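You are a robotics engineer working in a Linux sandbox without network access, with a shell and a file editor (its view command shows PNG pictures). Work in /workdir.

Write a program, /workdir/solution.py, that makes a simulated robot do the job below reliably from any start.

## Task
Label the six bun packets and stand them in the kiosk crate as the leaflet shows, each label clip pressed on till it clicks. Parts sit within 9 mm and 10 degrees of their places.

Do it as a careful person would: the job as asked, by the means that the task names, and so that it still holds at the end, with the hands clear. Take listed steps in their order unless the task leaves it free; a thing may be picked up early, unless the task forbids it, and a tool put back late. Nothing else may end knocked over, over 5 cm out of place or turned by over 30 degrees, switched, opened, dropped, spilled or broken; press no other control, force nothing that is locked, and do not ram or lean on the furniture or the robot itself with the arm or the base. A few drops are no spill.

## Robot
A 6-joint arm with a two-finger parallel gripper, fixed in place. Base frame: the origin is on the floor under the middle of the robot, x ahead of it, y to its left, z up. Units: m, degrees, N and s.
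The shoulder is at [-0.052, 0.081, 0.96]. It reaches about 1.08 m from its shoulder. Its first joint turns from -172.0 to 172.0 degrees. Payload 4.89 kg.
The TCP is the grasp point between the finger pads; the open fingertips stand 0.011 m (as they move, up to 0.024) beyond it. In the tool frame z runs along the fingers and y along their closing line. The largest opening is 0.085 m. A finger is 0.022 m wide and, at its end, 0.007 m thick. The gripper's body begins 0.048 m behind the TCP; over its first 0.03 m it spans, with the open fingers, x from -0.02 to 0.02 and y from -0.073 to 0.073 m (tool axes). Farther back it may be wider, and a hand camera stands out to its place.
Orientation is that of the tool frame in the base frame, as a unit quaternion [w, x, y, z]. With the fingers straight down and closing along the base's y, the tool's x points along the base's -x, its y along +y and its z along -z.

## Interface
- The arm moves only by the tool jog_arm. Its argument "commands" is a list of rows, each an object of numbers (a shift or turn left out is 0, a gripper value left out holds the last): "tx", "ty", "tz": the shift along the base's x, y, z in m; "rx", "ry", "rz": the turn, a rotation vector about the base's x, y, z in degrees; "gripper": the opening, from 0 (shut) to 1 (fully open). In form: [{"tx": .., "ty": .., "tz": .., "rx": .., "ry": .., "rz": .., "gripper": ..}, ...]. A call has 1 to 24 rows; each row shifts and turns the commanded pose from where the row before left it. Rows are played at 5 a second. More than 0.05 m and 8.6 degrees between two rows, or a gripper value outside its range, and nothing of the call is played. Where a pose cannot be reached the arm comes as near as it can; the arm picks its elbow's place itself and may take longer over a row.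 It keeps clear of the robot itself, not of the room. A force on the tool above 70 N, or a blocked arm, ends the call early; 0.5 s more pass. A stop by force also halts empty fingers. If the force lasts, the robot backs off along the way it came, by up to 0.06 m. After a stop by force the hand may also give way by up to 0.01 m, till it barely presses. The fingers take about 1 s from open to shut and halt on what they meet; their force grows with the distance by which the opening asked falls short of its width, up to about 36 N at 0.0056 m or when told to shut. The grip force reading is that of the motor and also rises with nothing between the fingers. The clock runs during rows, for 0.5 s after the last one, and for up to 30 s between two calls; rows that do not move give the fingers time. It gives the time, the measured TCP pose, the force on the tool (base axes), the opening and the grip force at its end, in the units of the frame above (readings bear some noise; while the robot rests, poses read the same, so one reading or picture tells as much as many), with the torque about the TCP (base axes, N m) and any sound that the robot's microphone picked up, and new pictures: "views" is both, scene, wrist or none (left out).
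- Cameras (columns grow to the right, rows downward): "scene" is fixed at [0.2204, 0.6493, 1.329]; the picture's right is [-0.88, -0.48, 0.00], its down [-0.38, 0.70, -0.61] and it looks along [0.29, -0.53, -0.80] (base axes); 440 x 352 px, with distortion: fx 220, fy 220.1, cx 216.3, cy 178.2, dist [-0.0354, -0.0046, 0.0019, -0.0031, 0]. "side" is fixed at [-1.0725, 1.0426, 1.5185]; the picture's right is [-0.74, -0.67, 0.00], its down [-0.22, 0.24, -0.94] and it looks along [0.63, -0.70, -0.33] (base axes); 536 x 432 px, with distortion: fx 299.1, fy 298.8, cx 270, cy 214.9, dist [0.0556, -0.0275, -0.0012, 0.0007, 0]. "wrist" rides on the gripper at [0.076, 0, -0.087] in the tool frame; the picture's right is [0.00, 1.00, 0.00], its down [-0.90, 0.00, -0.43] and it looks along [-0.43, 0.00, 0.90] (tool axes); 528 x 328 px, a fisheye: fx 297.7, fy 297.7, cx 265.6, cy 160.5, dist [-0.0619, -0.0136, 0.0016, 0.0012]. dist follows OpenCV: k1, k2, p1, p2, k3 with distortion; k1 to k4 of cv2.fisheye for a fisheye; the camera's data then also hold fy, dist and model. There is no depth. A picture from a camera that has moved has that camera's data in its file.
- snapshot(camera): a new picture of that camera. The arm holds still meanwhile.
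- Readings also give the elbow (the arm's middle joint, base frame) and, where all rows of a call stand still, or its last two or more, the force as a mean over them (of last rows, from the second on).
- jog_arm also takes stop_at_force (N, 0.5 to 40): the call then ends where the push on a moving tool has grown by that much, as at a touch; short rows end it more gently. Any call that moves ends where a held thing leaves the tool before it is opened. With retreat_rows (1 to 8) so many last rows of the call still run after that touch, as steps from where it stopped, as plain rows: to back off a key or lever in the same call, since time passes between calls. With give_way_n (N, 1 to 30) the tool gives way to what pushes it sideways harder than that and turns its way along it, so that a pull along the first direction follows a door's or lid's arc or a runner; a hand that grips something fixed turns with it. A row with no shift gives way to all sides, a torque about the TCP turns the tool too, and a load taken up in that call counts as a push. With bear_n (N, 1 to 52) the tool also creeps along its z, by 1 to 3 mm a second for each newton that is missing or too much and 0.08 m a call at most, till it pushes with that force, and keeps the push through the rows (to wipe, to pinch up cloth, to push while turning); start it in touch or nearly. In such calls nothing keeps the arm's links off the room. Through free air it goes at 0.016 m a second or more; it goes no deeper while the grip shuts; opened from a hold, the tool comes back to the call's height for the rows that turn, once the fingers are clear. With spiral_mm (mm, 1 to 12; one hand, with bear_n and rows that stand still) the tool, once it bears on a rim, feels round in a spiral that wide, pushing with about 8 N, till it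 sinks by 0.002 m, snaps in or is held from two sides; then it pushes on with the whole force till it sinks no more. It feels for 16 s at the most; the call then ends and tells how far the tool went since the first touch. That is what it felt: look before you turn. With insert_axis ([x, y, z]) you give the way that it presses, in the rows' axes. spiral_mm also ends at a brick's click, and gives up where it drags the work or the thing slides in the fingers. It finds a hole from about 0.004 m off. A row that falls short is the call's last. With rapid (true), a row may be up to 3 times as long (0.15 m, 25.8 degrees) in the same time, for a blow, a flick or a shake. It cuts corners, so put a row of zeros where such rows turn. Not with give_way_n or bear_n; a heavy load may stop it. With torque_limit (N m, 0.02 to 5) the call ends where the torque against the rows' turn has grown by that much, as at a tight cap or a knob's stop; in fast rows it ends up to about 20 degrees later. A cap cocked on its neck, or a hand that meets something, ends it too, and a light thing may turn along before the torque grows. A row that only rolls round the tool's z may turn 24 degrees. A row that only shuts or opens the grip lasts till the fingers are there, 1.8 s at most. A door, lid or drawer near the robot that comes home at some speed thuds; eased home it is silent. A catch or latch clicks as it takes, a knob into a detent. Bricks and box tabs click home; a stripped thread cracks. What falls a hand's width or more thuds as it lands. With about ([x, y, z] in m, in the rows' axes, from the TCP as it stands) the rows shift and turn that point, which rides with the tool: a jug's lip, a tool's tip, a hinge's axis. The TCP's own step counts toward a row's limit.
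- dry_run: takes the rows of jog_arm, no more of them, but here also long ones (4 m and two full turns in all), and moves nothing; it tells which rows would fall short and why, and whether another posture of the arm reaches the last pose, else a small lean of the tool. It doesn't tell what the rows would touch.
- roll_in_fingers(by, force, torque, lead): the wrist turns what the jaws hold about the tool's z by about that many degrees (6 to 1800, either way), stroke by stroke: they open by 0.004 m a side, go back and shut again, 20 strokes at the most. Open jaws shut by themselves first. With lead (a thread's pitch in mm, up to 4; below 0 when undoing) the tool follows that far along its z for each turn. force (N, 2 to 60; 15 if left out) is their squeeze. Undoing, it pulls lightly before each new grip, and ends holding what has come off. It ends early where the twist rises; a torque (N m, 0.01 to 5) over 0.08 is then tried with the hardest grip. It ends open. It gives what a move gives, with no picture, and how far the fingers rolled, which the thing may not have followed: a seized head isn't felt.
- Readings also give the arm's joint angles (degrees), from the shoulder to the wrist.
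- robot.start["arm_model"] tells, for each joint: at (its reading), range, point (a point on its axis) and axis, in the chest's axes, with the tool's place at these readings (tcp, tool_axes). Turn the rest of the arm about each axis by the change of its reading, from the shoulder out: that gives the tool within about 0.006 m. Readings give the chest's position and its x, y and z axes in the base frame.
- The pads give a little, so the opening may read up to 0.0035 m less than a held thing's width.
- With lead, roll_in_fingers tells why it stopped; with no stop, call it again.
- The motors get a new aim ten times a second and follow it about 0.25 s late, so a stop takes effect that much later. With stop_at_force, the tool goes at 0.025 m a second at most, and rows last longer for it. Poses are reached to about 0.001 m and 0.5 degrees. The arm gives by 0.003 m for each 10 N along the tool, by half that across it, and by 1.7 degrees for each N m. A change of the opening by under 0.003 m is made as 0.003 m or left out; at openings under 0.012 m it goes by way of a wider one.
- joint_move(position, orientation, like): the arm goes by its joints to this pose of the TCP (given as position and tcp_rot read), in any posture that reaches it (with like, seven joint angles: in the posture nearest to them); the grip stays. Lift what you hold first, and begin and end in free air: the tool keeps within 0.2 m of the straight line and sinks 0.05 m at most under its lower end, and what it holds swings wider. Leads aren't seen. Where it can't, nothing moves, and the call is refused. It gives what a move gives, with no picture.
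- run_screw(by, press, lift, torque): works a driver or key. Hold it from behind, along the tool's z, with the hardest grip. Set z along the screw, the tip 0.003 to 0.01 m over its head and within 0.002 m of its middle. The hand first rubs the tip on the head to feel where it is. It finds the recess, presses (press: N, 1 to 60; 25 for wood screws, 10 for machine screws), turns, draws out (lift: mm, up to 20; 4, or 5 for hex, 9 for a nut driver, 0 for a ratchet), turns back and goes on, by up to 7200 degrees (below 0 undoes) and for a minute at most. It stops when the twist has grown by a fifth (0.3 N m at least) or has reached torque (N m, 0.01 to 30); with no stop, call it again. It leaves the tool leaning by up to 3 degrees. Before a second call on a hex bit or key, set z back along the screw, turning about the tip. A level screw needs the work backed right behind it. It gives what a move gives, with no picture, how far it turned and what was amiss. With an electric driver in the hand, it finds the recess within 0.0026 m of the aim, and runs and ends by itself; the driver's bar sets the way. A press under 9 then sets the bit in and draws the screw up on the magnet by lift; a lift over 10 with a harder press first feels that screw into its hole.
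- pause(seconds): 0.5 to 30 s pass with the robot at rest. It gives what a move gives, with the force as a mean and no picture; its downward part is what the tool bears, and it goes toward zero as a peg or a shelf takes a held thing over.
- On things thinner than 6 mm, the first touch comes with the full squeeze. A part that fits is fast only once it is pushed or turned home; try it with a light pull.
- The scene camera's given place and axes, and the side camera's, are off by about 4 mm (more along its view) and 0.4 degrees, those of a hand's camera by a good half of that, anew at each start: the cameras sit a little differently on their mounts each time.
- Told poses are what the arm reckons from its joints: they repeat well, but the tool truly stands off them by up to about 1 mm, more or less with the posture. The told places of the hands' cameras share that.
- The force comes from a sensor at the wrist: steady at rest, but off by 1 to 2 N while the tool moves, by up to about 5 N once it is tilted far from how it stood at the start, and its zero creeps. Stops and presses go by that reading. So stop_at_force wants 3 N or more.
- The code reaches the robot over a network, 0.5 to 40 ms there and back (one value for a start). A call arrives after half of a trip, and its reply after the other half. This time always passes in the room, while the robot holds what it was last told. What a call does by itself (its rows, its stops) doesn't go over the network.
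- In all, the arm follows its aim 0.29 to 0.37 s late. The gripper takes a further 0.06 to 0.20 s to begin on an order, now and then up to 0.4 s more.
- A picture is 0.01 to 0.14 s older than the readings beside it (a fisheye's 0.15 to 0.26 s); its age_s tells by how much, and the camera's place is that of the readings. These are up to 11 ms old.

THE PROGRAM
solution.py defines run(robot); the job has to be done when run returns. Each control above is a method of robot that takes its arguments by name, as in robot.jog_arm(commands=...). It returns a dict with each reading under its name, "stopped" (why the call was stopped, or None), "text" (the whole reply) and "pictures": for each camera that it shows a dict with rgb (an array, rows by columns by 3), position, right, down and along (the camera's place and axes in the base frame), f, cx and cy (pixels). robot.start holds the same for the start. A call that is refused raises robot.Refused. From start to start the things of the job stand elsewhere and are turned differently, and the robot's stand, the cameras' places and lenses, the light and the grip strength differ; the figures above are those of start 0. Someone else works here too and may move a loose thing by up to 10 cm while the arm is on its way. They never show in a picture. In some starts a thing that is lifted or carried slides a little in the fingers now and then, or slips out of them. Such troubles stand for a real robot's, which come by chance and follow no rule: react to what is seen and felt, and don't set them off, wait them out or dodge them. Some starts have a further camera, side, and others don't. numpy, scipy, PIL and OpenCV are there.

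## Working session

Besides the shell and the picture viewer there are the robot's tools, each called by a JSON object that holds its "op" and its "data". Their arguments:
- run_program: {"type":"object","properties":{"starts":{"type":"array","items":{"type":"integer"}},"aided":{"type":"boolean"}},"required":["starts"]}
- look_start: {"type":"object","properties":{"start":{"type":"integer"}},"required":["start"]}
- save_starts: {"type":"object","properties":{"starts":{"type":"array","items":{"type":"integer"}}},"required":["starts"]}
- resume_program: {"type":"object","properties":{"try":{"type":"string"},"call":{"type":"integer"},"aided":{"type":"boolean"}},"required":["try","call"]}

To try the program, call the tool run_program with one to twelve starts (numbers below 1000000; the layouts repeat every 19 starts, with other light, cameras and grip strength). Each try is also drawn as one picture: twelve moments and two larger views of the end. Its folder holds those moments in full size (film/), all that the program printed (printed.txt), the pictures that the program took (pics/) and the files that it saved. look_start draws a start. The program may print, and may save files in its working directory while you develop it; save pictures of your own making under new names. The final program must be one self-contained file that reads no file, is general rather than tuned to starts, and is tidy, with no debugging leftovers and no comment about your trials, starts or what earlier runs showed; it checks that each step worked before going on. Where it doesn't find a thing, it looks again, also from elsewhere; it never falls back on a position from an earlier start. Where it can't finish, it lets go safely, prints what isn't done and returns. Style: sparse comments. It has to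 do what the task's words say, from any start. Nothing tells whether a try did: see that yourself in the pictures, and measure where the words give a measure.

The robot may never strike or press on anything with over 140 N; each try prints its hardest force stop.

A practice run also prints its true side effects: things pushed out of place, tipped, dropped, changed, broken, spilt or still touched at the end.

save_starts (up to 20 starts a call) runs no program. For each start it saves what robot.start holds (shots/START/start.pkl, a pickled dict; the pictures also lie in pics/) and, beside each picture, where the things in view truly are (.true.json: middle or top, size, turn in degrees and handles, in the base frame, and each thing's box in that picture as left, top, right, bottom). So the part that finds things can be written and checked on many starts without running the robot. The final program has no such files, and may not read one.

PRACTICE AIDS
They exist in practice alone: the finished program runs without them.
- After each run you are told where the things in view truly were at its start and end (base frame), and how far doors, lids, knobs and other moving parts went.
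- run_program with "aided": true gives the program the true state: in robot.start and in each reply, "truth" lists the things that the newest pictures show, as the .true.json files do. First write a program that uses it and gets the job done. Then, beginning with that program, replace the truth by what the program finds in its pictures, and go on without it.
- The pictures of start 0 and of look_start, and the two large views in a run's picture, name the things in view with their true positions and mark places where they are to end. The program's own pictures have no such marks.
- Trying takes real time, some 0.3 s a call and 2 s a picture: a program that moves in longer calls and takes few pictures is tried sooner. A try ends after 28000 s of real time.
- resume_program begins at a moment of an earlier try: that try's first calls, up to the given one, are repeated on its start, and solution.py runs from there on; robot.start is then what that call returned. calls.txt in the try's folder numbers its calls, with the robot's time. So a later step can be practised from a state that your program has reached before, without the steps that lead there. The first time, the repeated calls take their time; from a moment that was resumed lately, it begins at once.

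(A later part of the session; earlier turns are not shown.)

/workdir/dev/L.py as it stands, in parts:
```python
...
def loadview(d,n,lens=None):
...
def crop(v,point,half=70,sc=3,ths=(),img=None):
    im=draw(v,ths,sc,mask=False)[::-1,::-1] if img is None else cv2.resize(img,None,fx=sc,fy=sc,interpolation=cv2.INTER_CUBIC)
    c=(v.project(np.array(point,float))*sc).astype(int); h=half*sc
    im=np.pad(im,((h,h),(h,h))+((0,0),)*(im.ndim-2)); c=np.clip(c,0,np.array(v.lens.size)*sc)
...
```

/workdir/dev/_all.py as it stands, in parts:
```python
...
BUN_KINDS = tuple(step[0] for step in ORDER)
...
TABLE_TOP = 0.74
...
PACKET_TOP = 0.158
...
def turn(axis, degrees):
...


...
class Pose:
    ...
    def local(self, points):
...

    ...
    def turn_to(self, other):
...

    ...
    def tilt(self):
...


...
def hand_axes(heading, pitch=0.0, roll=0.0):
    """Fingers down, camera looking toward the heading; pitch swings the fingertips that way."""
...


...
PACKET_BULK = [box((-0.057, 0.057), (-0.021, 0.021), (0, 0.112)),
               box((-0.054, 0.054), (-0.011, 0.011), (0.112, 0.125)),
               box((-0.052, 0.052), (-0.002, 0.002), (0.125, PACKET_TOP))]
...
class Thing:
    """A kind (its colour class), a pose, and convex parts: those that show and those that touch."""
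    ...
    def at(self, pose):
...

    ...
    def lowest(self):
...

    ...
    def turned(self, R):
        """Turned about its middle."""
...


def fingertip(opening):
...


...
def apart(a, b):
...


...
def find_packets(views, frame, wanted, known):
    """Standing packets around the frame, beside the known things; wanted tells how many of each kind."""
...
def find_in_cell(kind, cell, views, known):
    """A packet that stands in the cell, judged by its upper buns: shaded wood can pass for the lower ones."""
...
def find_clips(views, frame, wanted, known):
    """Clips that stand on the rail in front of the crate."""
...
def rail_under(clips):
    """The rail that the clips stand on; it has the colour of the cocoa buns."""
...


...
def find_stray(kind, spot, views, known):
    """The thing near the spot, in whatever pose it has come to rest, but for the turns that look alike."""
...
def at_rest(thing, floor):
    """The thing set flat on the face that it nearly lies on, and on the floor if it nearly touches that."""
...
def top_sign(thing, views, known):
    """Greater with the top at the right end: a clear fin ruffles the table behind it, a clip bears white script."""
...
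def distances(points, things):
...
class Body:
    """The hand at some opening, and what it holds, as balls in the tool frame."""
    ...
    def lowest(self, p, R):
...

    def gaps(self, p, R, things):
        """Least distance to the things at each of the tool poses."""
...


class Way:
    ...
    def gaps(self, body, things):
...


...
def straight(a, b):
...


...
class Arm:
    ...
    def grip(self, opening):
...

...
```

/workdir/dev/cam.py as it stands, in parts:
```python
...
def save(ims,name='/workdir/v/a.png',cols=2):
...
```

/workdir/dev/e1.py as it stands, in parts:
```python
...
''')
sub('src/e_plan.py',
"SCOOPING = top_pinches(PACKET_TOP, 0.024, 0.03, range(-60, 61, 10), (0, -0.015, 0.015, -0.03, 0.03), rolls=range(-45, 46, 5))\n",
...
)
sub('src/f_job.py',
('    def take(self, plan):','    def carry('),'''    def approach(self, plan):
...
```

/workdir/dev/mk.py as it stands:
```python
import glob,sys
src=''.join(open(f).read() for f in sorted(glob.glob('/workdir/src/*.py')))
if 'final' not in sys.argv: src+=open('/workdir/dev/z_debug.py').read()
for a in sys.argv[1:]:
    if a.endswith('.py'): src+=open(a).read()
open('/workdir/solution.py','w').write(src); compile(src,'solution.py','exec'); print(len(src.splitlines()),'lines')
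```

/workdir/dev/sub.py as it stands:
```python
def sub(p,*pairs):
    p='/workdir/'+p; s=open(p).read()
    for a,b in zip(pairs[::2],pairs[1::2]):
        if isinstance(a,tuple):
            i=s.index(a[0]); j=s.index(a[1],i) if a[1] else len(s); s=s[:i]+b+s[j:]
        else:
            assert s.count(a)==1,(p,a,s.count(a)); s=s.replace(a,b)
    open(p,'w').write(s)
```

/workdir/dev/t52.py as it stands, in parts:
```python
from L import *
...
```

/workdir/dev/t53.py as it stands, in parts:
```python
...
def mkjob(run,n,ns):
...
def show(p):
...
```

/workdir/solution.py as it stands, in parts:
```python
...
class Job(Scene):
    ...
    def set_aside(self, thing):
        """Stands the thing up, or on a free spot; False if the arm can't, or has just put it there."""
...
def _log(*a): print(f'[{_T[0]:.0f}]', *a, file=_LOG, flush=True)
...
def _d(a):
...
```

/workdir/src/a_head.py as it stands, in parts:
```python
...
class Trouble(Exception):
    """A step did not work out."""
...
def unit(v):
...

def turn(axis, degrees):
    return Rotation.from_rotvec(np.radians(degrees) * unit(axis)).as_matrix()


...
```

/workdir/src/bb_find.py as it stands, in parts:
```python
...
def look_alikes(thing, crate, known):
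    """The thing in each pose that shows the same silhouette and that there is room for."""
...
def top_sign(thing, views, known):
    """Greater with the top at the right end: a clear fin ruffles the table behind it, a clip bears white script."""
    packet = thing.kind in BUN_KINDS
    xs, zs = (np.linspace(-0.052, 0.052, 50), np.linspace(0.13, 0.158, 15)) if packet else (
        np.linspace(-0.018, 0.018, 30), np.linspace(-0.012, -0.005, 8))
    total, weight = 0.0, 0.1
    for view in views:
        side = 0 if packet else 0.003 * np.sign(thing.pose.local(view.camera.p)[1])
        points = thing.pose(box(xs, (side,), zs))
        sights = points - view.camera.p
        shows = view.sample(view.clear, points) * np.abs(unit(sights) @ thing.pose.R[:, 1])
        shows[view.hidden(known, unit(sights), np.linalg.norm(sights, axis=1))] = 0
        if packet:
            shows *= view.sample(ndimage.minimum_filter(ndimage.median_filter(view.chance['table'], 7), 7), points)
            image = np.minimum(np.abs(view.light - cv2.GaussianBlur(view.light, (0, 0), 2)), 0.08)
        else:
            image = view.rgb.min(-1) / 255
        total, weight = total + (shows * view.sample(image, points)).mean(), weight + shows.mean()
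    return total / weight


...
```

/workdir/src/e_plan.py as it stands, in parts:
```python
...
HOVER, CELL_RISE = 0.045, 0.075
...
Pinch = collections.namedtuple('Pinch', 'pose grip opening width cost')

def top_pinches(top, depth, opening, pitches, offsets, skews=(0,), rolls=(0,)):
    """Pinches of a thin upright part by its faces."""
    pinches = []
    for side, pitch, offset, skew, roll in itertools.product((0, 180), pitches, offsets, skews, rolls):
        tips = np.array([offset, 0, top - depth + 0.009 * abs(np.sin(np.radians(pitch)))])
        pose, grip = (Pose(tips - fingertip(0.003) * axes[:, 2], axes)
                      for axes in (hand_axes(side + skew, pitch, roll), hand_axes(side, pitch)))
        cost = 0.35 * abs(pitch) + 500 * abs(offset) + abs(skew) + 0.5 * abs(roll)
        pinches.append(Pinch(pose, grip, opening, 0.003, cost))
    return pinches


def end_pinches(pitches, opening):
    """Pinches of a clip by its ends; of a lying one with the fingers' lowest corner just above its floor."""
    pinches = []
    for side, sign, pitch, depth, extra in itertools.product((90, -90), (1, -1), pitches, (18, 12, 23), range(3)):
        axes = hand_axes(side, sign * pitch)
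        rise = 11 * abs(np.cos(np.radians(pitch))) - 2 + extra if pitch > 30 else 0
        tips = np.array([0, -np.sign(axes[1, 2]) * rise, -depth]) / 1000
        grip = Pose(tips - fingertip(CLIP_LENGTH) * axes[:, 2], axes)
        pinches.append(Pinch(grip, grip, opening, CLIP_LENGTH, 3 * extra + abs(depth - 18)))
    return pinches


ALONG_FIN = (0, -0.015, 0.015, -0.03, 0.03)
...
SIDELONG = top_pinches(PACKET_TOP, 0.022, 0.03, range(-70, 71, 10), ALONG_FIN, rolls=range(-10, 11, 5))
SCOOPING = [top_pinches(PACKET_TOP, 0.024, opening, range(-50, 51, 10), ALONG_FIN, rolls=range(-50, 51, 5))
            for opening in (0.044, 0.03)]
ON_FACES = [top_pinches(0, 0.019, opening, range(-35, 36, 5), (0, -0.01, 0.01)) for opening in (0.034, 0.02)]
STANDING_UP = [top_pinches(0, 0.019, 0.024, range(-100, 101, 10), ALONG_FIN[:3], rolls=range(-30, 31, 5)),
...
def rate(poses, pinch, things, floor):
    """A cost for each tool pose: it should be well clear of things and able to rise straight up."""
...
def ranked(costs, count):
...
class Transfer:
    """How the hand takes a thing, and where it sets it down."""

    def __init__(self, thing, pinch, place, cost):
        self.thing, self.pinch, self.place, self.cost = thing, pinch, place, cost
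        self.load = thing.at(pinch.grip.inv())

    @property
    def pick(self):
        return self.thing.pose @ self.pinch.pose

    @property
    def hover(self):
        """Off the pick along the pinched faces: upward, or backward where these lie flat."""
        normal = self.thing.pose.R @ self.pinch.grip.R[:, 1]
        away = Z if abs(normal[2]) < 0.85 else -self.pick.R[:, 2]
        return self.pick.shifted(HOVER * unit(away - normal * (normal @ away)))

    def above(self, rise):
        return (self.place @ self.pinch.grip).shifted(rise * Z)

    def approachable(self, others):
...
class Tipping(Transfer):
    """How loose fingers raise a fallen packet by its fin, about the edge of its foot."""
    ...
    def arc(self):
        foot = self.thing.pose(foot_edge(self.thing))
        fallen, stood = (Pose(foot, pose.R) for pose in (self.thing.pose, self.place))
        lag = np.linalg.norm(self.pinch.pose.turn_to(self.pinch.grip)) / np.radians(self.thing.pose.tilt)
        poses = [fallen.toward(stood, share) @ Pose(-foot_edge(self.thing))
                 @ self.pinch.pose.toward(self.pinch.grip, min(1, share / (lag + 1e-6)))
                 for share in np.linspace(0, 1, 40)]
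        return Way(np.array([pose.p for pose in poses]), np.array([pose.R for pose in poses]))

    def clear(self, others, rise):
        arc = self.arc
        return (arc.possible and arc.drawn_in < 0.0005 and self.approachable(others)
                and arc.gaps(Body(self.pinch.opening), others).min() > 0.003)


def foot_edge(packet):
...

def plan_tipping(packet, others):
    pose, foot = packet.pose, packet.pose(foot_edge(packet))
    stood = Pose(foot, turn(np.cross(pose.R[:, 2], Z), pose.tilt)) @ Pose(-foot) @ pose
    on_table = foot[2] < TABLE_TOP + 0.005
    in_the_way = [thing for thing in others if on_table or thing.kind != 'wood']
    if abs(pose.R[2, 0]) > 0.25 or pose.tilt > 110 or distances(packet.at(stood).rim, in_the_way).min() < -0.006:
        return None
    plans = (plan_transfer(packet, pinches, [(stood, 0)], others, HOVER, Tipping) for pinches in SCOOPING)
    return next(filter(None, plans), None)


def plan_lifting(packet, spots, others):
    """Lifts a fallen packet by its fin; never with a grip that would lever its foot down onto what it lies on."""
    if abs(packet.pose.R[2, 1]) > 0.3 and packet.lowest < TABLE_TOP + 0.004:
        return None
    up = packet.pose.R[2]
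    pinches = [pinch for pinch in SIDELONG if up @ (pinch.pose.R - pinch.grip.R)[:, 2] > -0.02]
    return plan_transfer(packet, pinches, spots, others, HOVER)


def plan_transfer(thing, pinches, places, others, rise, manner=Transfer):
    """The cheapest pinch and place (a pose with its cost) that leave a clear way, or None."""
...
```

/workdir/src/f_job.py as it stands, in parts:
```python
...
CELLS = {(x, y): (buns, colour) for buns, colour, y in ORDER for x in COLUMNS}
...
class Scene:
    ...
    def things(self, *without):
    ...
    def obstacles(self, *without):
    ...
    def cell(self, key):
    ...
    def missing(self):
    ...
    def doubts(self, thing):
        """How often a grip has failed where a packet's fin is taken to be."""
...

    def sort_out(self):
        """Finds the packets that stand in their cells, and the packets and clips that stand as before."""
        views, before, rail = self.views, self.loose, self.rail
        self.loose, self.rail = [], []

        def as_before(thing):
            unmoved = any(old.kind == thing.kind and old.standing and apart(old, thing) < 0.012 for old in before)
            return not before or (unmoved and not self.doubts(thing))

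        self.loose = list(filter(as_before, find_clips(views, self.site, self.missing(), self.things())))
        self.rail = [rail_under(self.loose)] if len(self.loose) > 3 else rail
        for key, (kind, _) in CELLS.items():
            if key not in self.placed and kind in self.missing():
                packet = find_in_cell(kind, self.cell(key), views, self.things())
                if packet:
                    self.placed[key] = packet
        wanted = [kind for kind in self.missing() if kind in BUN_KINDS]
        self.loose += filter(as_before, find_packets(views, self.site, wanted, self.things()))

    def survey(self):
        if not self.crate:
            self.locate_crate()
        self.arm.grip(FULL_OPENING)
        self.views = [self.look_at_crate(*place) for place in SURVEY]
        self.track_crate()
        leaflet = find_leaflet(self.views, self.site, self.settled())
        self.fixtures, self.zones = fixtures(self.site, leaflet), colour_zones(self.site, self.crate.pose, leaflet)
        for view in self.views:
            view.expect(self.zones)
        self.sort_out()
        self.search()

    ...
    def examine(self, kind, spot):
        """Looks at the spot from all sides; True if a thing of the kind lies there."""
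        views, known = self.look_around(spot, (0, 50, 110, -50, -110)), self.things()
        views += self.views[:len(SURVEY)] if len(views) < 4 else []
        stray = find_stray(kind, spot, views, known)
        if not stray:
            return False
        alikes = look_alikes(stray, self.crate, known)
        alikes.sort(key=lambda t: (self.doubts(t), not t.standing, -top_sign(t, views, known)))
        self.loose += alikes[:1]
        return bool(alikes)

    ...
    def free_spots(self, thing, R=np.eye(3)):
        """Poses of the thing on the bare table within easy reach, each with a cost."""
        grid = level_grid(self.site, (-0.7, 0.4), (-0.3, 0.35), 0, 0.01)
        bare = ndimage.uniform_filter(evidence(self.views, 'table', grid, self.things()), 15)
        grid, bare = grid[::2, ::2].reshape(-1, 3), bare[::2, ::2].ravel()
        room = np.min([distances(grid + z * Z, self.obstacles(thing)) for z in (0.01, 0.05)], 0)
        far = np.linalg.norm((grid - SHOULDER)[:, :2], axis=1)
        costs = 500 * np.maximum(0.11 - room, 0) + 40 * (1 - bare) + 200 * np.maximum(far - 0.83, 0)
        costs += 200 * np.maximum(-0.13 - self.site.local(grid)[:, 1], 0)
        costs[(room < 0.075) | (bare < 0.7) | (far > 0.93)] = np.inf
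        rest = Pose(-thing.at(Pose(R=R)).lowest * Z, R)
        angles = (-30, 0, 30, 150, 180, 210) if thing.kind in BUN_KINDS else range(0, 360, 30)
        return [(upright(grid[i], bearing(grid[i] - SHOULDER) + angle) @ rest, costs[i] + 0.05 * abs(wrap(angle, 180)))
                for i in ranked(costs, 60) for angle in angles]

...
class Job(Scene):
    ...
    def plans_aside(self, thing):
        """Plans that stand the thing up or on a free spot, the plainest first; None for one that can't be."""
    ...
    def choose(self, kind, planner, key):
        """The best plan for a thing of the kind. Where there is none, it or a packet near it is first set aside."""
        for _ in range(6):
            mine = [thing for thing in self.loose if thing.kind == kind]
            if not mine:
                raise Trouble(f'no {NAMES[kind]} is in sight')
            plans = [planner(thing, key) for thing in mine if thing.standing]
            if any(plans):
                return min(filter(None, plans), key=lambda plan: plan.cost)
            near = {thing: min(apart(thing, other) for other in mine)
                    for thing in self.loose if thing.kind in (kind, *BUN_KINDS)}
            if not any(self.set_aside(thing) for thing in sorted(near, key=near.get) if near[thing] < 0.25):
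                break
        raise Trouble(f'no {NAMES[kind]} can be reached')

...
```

```bash
cd /workdir && for f in runs/0*/log.txt; do n=$(grep -c "reply.*left the tool" $f); d=$(grep -c "DROP" $f); if [ $n -gt 0 ]; then echo -n "$(dirname $f | cut -d/ -f2):$n/$d "; fi; done; echo; for f in runs/0{12,13,25,26}*/log.txt; do grep -B12 -A8 "reply.*left the tool" $f | grep -E "left the tool|OFF|take (coc|sug|gol|red|gre|blu)" | sed -E "s/ +/ /g; s/reply.*row ([0-9]+).*one'\]/row \1/; s/pitch.* to/to/; s/(bun packet|label clip)//" | cut -c1-90 | sed "s/^/$(dirname $f | cut -d_ -f2) /"; done | head -60
```

```text
012_start2:1/0 013_start11:1/0 013_start16:1/0 025_start36:1/0 025_start39:2/0 026_start36:1/0 026_start41:3/0 028_start46:5/3 029_start2:1/1 034_start107:1/0 035_start109:1/0 036_start50:3/5 036_start52:1/2 036_start57:2/3 
start2 [408] take red@[0.614 0.225 0.792] tilt 0 off 0.000 skew 0 cost 0 (0.004, 0.012)
start2 [424] row 11 [0.7657 0.2071 0.9717] [ 0.5 -0.9 0.1]
start11 [34] take sugared@[1.047 0.109 0.74 ] tilt 55 off 0.020 skew -8 cost 23 (0.0009, 0.005)
start11 [76] row 13 [0.497 0.6837 0.9406] [1.5 0.3 0. ]
start11 [87] OFF sugared  [0.508, 0.686, 0.819] yaw -155.0 tilt 0 by 0.256
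start16 [284] take sugared@[0.525 0.345 0.74 ] tilt 0 off 0.000 skew 0 cost 2 (0.0009, 0.005)
start16 [306] row 5 [0.5255 0.3459 1.0375] [-0.7 0. -0.3]
start16 [318] OFF sugared  [0.528, 0.347, 0.819] yaw -145.0 tilt 0 by 0.188
start36 [530] take red@[0.633 0.194 0.792] to [0.868 0.155 0.908]
start36 [549] row 17 [0.7961 0.1725 0.9709] [0.5 0.4 0.4]
start36 [557] OFF red  [0.723, 0.158, 0.744] yaw -51.0 tilt 94 by 0.149
start39 [383] take golden@[0.499 0.418 0.74 ] to [0.796 0.154 0.748]
start39 [401] row 18 [0.6263 0.3442 1.094 ] [-0.1 0.2 -0.2]
start39 [409] OFF golden  [0.612, 0.359, 0.819] yaw -36.0 tilt 0 by 0.504
start39 [456] take golden@[0.612 0.359 0.74 ] to [0.797 0.154 0.748]
start39 [475] row 5 [0.6096 0.3591 0.9941] [ 0.3 0.3 -0.2]
start36 [444] take golden@[0.755 0.474 0.74 ] to [0.868 0.155 0.748]
start36 [480] row 18 [0.8691 0.1548 0.9301] [0.9 0.5 0.6]
start36 [489] OFF golden  [0.866, 0.156, 0.827] yaw -45.0 tilt 0 by 0.190
start41 [352] take golden@[0.652 0.521 0.74 ] to [0.833 0.12 0.748]
start41 [369] row 5 [0.6528 0.5206 0.9938] [ 1.3 -1.6 0.3]
start41 [375] OFF golden  [0.654, 0.522, 0.819] yaw 126.0 tilt 0 by 0.612
start41 [421] take golden@[0.654 0.522 0.74 ] to [0.833 0.12 0.748]
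start41 [436] row 5 [0.6515 0.5228 0.9976] [ 0.7 -1.2 0.2]
start41 [490] take golden@[0.652 0.521 0.74 ] to [0.833 0.12 0.748]
start41 [527] take golden@[ 0.966 -0.004 0.74 ] to [0.735 0.217 0.748]
start41 [542] row 8 [0.9244 0.0036 1.0759] [ 0.3 -0.7 -0.2]
start41 [550] OFF golden  [0.951, -0.001, 0.819] yaw -33.0 tilt 0 by 0.170
```

```bash
cd /workdir/dev && cat > e_tmp.py <<'EOF'
from sub import sub
sub('src/f_job.py',
('''    def sort_out(self):''','''    def survey(self):'''),'''    def sort_out(self):
        """Finds the packets and clips that stand as before, and any packet that has fallen into a cell."""
        views, before, rail = self.views, self.loose, self.rail
        self.loose, self.rail = [], []

        def as_before(thing):
            unmoved = any(old.kind == thing.kind and old.standing and apart(old, thing) < 0.012 for old in before)
            return not before or (unmoved and not self.doubts(thing))

        self.loose = list(filter(as_before, find_clips(views, self.site, self.missing(), self.things())))
        self.rail = [rail_under(self.loose)] if len(self.loose) > 3 else rail
        for key, (kind, _) in CELLS.items():
            if key not in self.placed and kind in self.missing():
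                packet = find_in_cell(kind, self.cell(key), views, self.things())
                self.loose += [packet] if packet and not self.doubts(packet) else []
        wanted = [kind for kind in self.missing() if kind in BUN_KINDS]
        self.loose += filter(as_before, find_packets(views, self.site, wanted, self.things()))

''',
'''                return min(filter(None, plans), key=lambda plan: plan.cost)
''','''                return min(filter(None, plans), key=lambda plan: plan.cost + 60 * plan.length)
''',
'''        costs += 200 * np.maximum(-0.13 - self.site.local(grid)[:, 1], 0)
''','''        costs += 200 * np.maximum(-0.13 - self.site.local(grid)[:, 1], 0)
        costs += 15 * np.linalg.norm(grid - thing.middle, axis=1)
''')
sub('src/e_plan.py','''    @property
    def hover(self):''','''    @property
    def length(self):
        return np.linalg.norm(self.place.p - self.thing.pose.p)

    @property
    def hover(self):''')
EOF
python3 e_tmp.py; rm e_tmp.py; grep -n -A12 "examine golden" ../runs/036_start50/log.txt | head -12 | cut -c1-80 | tr '\n' ' '; echo;  grep -n -A9 "examine cocoa" ../runs/036_start52/log.txt | head -12 | cut -c1-60 | tr '\n' ' '; echo; grep -n -B8 -A12 "examine sugared" ../runs/036_start57/log.txt | cut -c1-60 | tr '\n' ' '
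```

```text
38:[126] examine golden [0.9847 0.2589 0.79  ] 39-[137]    view 18 40-[140]    view 19 41-[145]    view 20 42-[145]   -> examine True missing [] last ['golden@[0.952 0.264 0.777] TILT 90  43-[145]   -> survey missing [] placed 0 crate [0.8685 0.1129 0.74  ] -45.1 moun 44-[145] set_aside golden@[0.952 0.264 0.777] TILT 90 z [ 0.7  -0.71  0.  ] 45-[145]   -> set_aside False  46-[145] fill (0.069, 0.072) 47-[145] take cocoa@[0.618 0.19  0.74 ] pitch 15 open 0.034 mis 0 cost 7 to [0.9 48-[159]    view 21 49-[159]   -> sight cocoa moved [ 0.1 -0.2  0. ] 1.5 true-est [0.9 0.9 0. ] yaw  
48:[138] examine cocoa [0.9357 0.063  0.745 ] 49-[149]    view 22 50-[152]    view 23 51-[156]    view 24 52-[164]    view 25 53-[167]    view 26 54-[167]   -> examine True missing [] last ['cocoa@[0.898 0. 55-[167]   -> survey missing [] placed 1 crate [0.7269 0.253 56-[167] set_aside cocoa@[0.898 0.103 0.761] TILT 90 z [ 0.9 57-[167]   -> set_aside False  -- 90:[266] examine cocoa [0.9357 0.063  0.745 ] 
120-[404] survey 121-[412]    view 49 122-[412]    OFF sugared bun packet [0.888, 0.285, 0.855] ya 123-[416]    view 50 124-[419]    view 51 125-[422]    view 52 126-[426]    view 53 127-[430]    view 54 128:[430] examine sugared [0.8369 0.2971 0.825 ] 129-[444]    view 55 130-[447]    view 56 131-[451]    view 57 132-[459]    view 58 133-[462]    view 59 134-[462]   -> examine True missing [] last ['sugared@[0.835 135-[462]   -> survey missing [] placed 2 crate [0.8349 0.29 136-[462] set_aside sugared@[0.835 0.274 0.799] TILT 43 z [0 137-[462]   -> set_aside False  138-[462] fill (0.069, 0.0) 139-[462] set_aside sugared@[0.597 0.526 0.74 ] 140-[462] take sugared@[0.597 0.526 0.74 ] pitch 0 open 0.07 
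```

```bash
cd /workdir/dev && cat > t54.py <<'EOF'
from t53 import *
from t52 import test
ims=[]
for run,n,ns,ex in (('036_start50',21,range(12,18),range(18,21)),('036_start52',27,range(16,22),range(22,27)),('036_start57',60,range(49,55),range(55,60))):
    j=mkjob(run,n,ns); t=[t for t in j.loose if not t.standing][0]; others=j.obstacles(t)
    vs=[loadview('/workdir/runs/'+run,k) for k in ex]
    ims+=[crop(v,t.middle,100,1,[t,Thing(t.kind,t.pose,[PACKET_BULK[2]])]) for v in (vs+j.views[1:3])[:5]]
    cand=[t]
    if run.endswith('50'):
        s=find_stray(t.kind,t.middle,vs+j.views,j.things(t))
        cand=[at_rest(s.turned(turn(s.pose.R[:,1],a)),TABLE_TOP) for a in range(0,360,90)]
        for a in cand: print('  alike',a.pose([0,0,.079]),a.pose.tilt.round(),a.pose.R[:,2]@j.crate.pose.R,'low %.3f pen %.3f sign %.3f'%(a.lowest,distances(a.pose(np.vstack(a.bulk)),j.things(t)).min(),top_sign(a,vs,j.things(t))))
        cand=[a for a in cand if abs(a.pose.R[2,0])<0.3]
    for t in cand:
        print(run,'top',j.crate.pose.local(t.top),'pen',[(o.kind,round(distances(t.rim,[o]).min(),3)) for o in others if distances(t.rim,[o]).min()<0.01])
        for name,P in (('scoop',SCOOPING[1]),('wide',top_pinches(PACKET_TOP,0.024,0.03,range(-120,121,10),(0,-.015,.015,-.03,.03,-.042,.042),rolls=range(-60,61,5))),('shallow',top_pinches(PACKET_TOP,0.014,0.024,range(-120,121,10),(0,-.015,.015,-.03,.03,-.042,.042),rolls=range(-60,61,5)))):
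            c=rate([t.pose@p.pose for p in P],P[0],others,t.lowest); k=ranked(c+[p.cost for p in P],4)
            print('  ',name,np.isfinite(c).sum(),[(round(P[i].cost),round(c[i]),round(np.degrees(np.linalg.norm(P[i].pose.turn_to(P[i].grip)))),round(Pose(R=P[i].grip.R@np.diag([-1,1,-1])).tilt)) for i in k])
save(ims,cols=5)
EOF
python3 t54.py
```

```text
  alike [1.0066 0.2367 0.7833] 73.0 [0.0027 0.9565 0.2918] low 0.740 pen -0.004 sign 0.000
  alike [0.9775 0.2375 0.7768] 90.0 [-1.      0.0038 -0.0031] low 0.740 pen -0.004 sign 0.006
  alike [0.9781 0.2084 0.7699] 107.0 [-0.0027 -0.9565 -0.2918] low 0.740 pen -0.004 sign 0.000
  alike [1.0071 0.2077 0.777 ] 90.0 [ 1.     -0.0038  0.0031] low 0.740 pen -0.004 sign 0.006
036_start50 top [0.0101 0.2608 0.0664] pen [('wood', np.float64(-0.004))]
   scoop 0 []
   wide 146 [(59, 3, 55, 90), (59, 3, 55, 90), (62, 0, 55, 100), (62, 0, 55, 100)]
   shallow 120 [(64, 5, 45, 120), (67, 3, 50, 120), (67, 3, 50, 120), (62, 7, 55, 100)]
036_start50 top [-0.0902  0.1655  0.0366] pen [('wood', np.float64(-0.004))]
   scoop 14 [(36, 2, 45, 40), (39, 0, 50, 40), (42, 0, 40, 40), (44, 0, 50, 10)]
   wide 121 [(30, 0, 60, 0), (30, 0, 60, 0), (34, 0, 60, 10), (34, 0, 60, 10)]
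   shallow 107 [(30, 5, 60, 0), (30, 5, 60, 0), (34, 3, 60, 10), (34, 3, 60, 10)]
036_start50 top [0.0095 0.0695 0.0068] pen [('wood', np.float64(-0.004))]
   scoop 0 []
   wide 0 []
   shallow 0 []
036_start50 top [0.1098 0.1648 0.0372] pen [('wood', np.float64(-0.004))]
   scoop 0 []
   wide 4 [(93, 10, 60, 120), (93, 10, 60, 120), (90, 15, 60, 110), (90, 15, 60, 110)]
   shallow 4 [(90, 13, 60, 110), (90, 13, 60, 110), (93, 10, 60, 120), (93, 10, 60, 120)]
036_start52 top [0.3587 0.1021 0.021 ] pen [('sugared', np.float64(0.001))]
   scoop 0 []
   wide 9 [(80, 0, 60, 120), (72, 12, 60, 120), (80, 5, 35, 120), (87, 0, 60, 120)]
   shallow 3 [(80, 13, 60, 120), (87, 9, 60, 120), (93, 7, 60, 120)]
036_start57 top [0.0685 0.0795 0.1752] pen [('wood', np.float64(0.005)), ('cocoa', np.float64(-0.008)), ('cocoa', np.float64(-0.0))]
   scoop 122 [(28, 14, 50, 10), (28, 14, 50, 10), (32, 11, 50, 20), (32, 11, 50, 20)]
   wide 509 [(28, 14, 50, 10), (28, 14, 50, 10), (32, 11, 50, 20), (32, 11, 50, 20)]
   shallow 726 [(31, 7, 55, 10), (31, 7, 55, 10), (28, 11, 55, 0), (28, 11, 55, 0)]
```

View /workdir/v/a.png

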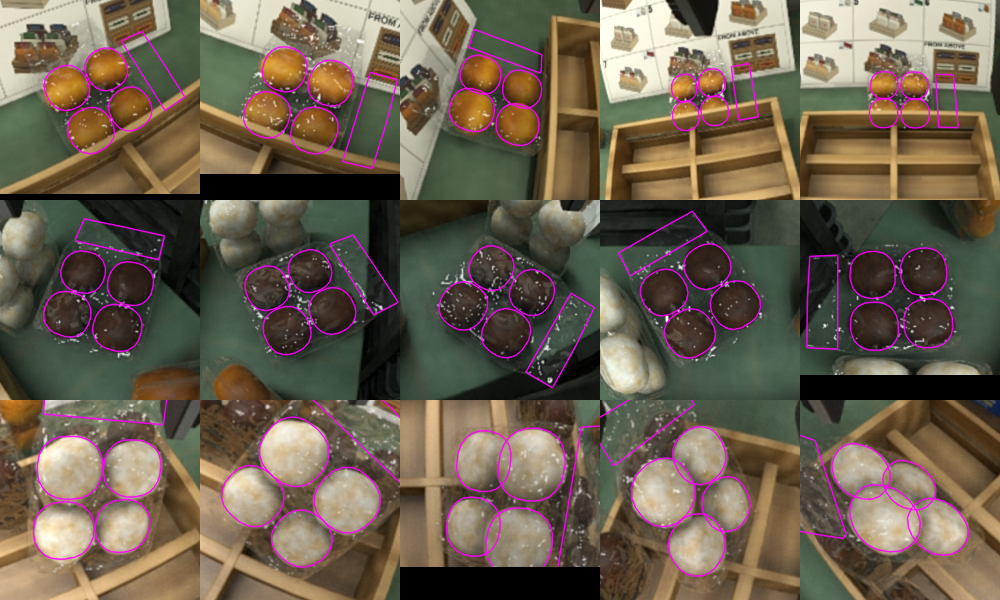

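```bash
cd /workdir/dev && cat > e_tmp.py <<'EOF'
from sub import sub
sub('src/bb_find.py','''    total, weight = 0.0, 0.1
''','''    total, weight = 0.0012, 0.1
''')
sub('src/f_job.py','''-top_sign(t, views, known)))''','''-top_sign(t, views, known) - t.pose.R[2, 2] / 100))''')
sub('src/e_plan.py',
("def top_pinches(","def end_pinches("),'''def top_pinches(top, depth, opening, pitches, offsets, skews=(0,), rolls=(0,), end_pitch=180):
    """Pinches of a thin upright part by its faces."""

    def tool(offset, heading, pitch, roll):
        tips = np.array([offset, 0, top - depth + 0.009 * abs(np.sin(np.radians(pitch)))])
        axes = hand_axes(heading, pitch, roll)
        return Pose(tips - fingertip(0.003) * axes[:, 2], axes)

    return [Pinch(tool(offset, side + skew, pitch, roll), tool(offset, side, np.clip(pitch, -end_pitch, end_pitch), 0),
                  opening, 0.003, 0.35 * abs(pitch) + 500 * abs(offset) + abs(skew) + 0.5 * abs(roll))
            for side, pitch, offset, skew, roll in itertools.product((0, 180), pitches, offsets, skews, rolls)]


''',
("SCOOPING = ","ON_FACES"),'''SCOOPING = [top_pinches(PACKET_TOP, 0.024, opening, range(-most, most + 1, 10), ALONG_FIN, (0,), range(-60, 61, 5), end)
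            for opening, most, end in ((0.044, 50, 50), (0.03, 50, 50), (0.04, 120, 40), (0.03, 120, 70))]
''',
("def plan_tipping(","def plan_lifting("),'''def plan_tipping(packet, others):
    pose, foot = packet.pose, packet.pose(foot_edge(packet))
    lean = np.degrees(np.arctan2(pose.R[2, 1], pose.R[2, 2]))
    stood = Pose(foot, turn(pose.R[:, 0], -lean)) @ Pose(-foot) @ pose
    in_the_way = [thing for thing in others if thing.kind != 'wood' or foot[2] < TABLE_TOP + 0.005]
    if stood.tilt > 35 or not 15 < abs(lean) < 110 or distances(packet.at(stood).rim, in_the_way).min() < -0.006:
        return None
    plans = (plan_transfer(packet, pinches, [(stood, 0)], others, HOVER, Tipping) for pinches in SCOOPING)
    return next(filter(None, plans), None)


''',
'''        lag = np.linalg.norm(self.pinch.pose.turn_to(self.pinch.grip)) / np.radians(self.thing.pose.tilt)
''','''        lag = min(1, np.linalg.norm(self.pinch.pose.turn_to(self.pinch.grip)) / np.linalg.norm(fallen.turn_to(stood)))
''',
'''        arc = self.arc
        return (arc.possible and arc.drawn_in < 0.0005 and self.approachable(others)
                and arc.gaps(Body(self.pinch.opening), others).min() > 0.003)
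''','''        arc, hand = self.arc, Body(self.pinch.opening)
        return (arc.possible and arc.drawn_in < 0.0005 and arc.gaps(hand, others).min() > 0.003
                and hand.lowest(arc.p, arc.R).min() > TABLE_TOP + 0.001 and self.approachable(others))
''')
EOF
python3 e_tmp.py; rm e_tmp.py; cat > t55.py <<'EOF'
from t53 import *
def diag(t,others):
    pose, foot = t.pose, t.pose(foot_edge(t))
    lean = np.degrees(np.arctan2(pose.R[2, 1], pose.R[2, 2]))
    stood = Pose(foot, turn(pose.R[:, 0], -lean)) @ Pose(-foot) @ pose
    print('  lean',lean,'stood tilt',stood.tilt,[(o.kind,round(distances(t.at(stood).rim,[o]).min(),3)) for o in others if distances(t.at(stood).rim,[o]).min()<0.005])
    for P in SCOOPING:
        c=rate([t.pose@p.pose for p in P],P[0],others,t.lowest)+[p.cost for p in P]; why=collections.Counter()
        for k in ranked(c,300):
            e=rate([stood@P[k].grip],P[k],others,TABLE_TOP)[0]; q=Tipping(t,P[k],stood,0); a=q.arc; h=Body(P[k].opening); down=straight(q.hover,q.pick)
            why['end' if not np.isfinite(e) else 'arc' if not(a.possible and a.drawn_in<0.0005) else 'gap' if a.gaps(h,others).min()<0.003 else 'low' if h.lowest(a.p,a.R).min()<TABLE_TOP+.001 else 'self' if down.gaps(h,[t]).min()<-0.0025 else 'appr' if not q.approachable(others) else 'ok']+=1
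        print('  ',dict(why))
if __name__=='__main__':
  for run,n,ns,ex in (('036_start50',21,range(12,18),range(18,21)),('036_start52',27,range(16,22),range(22,27)),('036_start57',60,range(49,55),range(55,60))):
    j=mkjob(run,n,ns); t=[t for t in j.loose if not t.standing][0]; j.loose.remove(t)
    if run.endswith('50'):
        vs=[loadview('/workdir/runs/'+run,k) for k in ex]+j.views
        al=look_alikes(find_stray(t.kind,t.middle,vs,j.things()),j.crate,j.things())
        al.sort(key=lambda a:-top_sign(a,vs,j.things())-a.pose.R[2,2]/100); t=al[0]; print(t.pose.tilt,t.pose.R[:,2])
    t0=time.time(); print(run,[show(p) for p in j.plans_aside(t)],time.time()-t0); diag(t,j.obstacles())
EOF
time python3 t55.py
```

```text
73.03459124267202 [0.6789 0.6738 0.2918]
036_start50 ['Tipping open 0.04 cost 79 pick z-axis [ 0.5752 -0.241  -0.7817] mis 73', None] 0.8596723079681396
  lean 73.034507549149 stood tilt 0.17730505475140296 [('wood', np.float64(-0.0))]
   {}
   {}
   {'arc': 52, 'self': 32, 'gap': 16, 'ok': 4}
   {'arc': 52, 'gap': 52}
036_start52 [None, None] 0.2703578472137451
  lean -89.9999999989529 stood tilt 0.0 [('golden', np.float64(-0.0))]
   {}
   {}
   {'end': 4}
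   {'end': 5}
036_start57 [None, 'Tipping open 0.044 cost 32 pick z-axis [ 0.0657  0.2412 -0.9682] mis 50'] 0.2025926113128662
  lean 39.82383742260205 stood tilt 16.503028344693234 [('wood', np.float64(-0.006))]
   {'ok': 160, 'gap': 110, 'self': 24, 'end': 6}
   {'gap': 78, 'self': 102, 'ok': 16, 'end': 2}
   {'gap': 144, 'ok': 120, 'self': 36}
   {'gap': 159, 'self': 112, 'ok': 26, 'arc': 1, 'end': 2}
real	0m40.860s
user	0m41.019s
sys	0m0.289s
```

```bash
cd /workdir/dev && cat > e_tmp.py <<'EOF'
from sub import sub
sub('src/a_head.py','''    return Rotation.from_rotvec(np.radians(degrees) * unit(axis)).as_matrix()
''','''    return cv2.Rodrigues(np.radians(degrees) * unit(axis))[0]
''')
EOF
python3 e_tmp.py; rm e_tmp.py; cat > upto.py <<'EOF'


# ======== stop when nothing lies any more (development only)
_gather = Job.gather
def _g2(self):
    for t in list(self.loose):
        for _ in range(3):
            lying = [t for t in self.loose if not t.standing]
            if lying: self.set_aside(lying[0])
        break
    _log('loose', [_d(t) for t in self.loose if t.kind in BUN_KINDS])
    self.open_steps = lambda: []
    raise Trouble('enough')
Job.gather = _g2
Job.finish = lambda self: None
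_fh = Job.free_hand
def _fh2(self):
    _fh(self)
    if self.failures >= 2: self.failures = 6
Job.free_hand = _fh2
EOF
cd ..; python3 dev/mk.py dev/upto.py; cd /tmp && time python3 -c "exec(open('/workdir/solution.py').read())"; cd /workdir; awk '$2>97 && $2<103' runs/036_start50/calls.txt; awk '$2>401 && $2<407' runs/036_start57/calls.txt;  awk '$2>150 && $2<157' runs/034_start107/calls.txt
```

```text
1766 lines
54 99.1 s jog_arm
55 101.4 s jog_arm
213 402.5 s jog_arm
214 404.0 s jog_arm
215 406.3 s jog_arm
75 150.9 s jog_arm
76 152.6 s jog_arm
77 154.8 s jog_arm
real	0m3.277s
user	0m3.220s
sys	0m0.087s
```

```bash
cd /workdir; ls; ls dev; ls runs | tail -30; wc -l src/*.py
```

```text
dev
pics
runs
shots
solution.py
src
start0
v
F.pkl
L.py
_all.py
base.py
cam.py
checks.pkl
collect.py
drop.py
e1.py
early.py
final_v3.py
incell.py
kin.py
label.py
labels.pkl
lay.py
lg.sh
lo.sh
mk.py
mont.py
moved.py
nb.pkl
overcrate.py
src_v1
src_v2
src_v3
sub.py
sv.py
t1.py
t10.py
t11.py
t12.py
t13.py
t14.py
t15.py
t16.py
t17.py
t18.py
t19.py
t2.py
t20.py
t21.py
t22.py
t23.py
t24.py
t25.py
t26.py
t27.py
t28.py
t29.py
t3.py
t30.py
t31.py
t32.py
t33.py
t34.py
t35.py
t36.py
t37.py
t38.py
t39.py
t4.py
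t40.py
t41.py
t42.py
t43.py
t44.py
t5.py
t50.py
t51.py
t52.py
t53.py
t54.py
t55.py
t6.py
t7.py
t8.py
t9.py
topple.py
upto.py
x1.py
xy.pkl
z_debug.py
028_start49
029_start14
029_start2
029_start5
029_start6
030_start6
031_start14
031_start2
031_start5
031_start6
032_start100
032_start101
032_start102
032_start103
032_start104
032_start105
033_start106
033_start107
033_start108
033_start109
033_start110
033_start111
033_start112
034_start107
034_start109
035_start109
036_start50
036_start52
036_start57
036_start62
  209 src/a_head.py
  361 src/b_vision.py
  193 src/bb_find.py
  178 src/c_reach.py
   63 src/d_arm.py
  169 src/e_plan.py
  493 src/f_job.py
 1666 total
```

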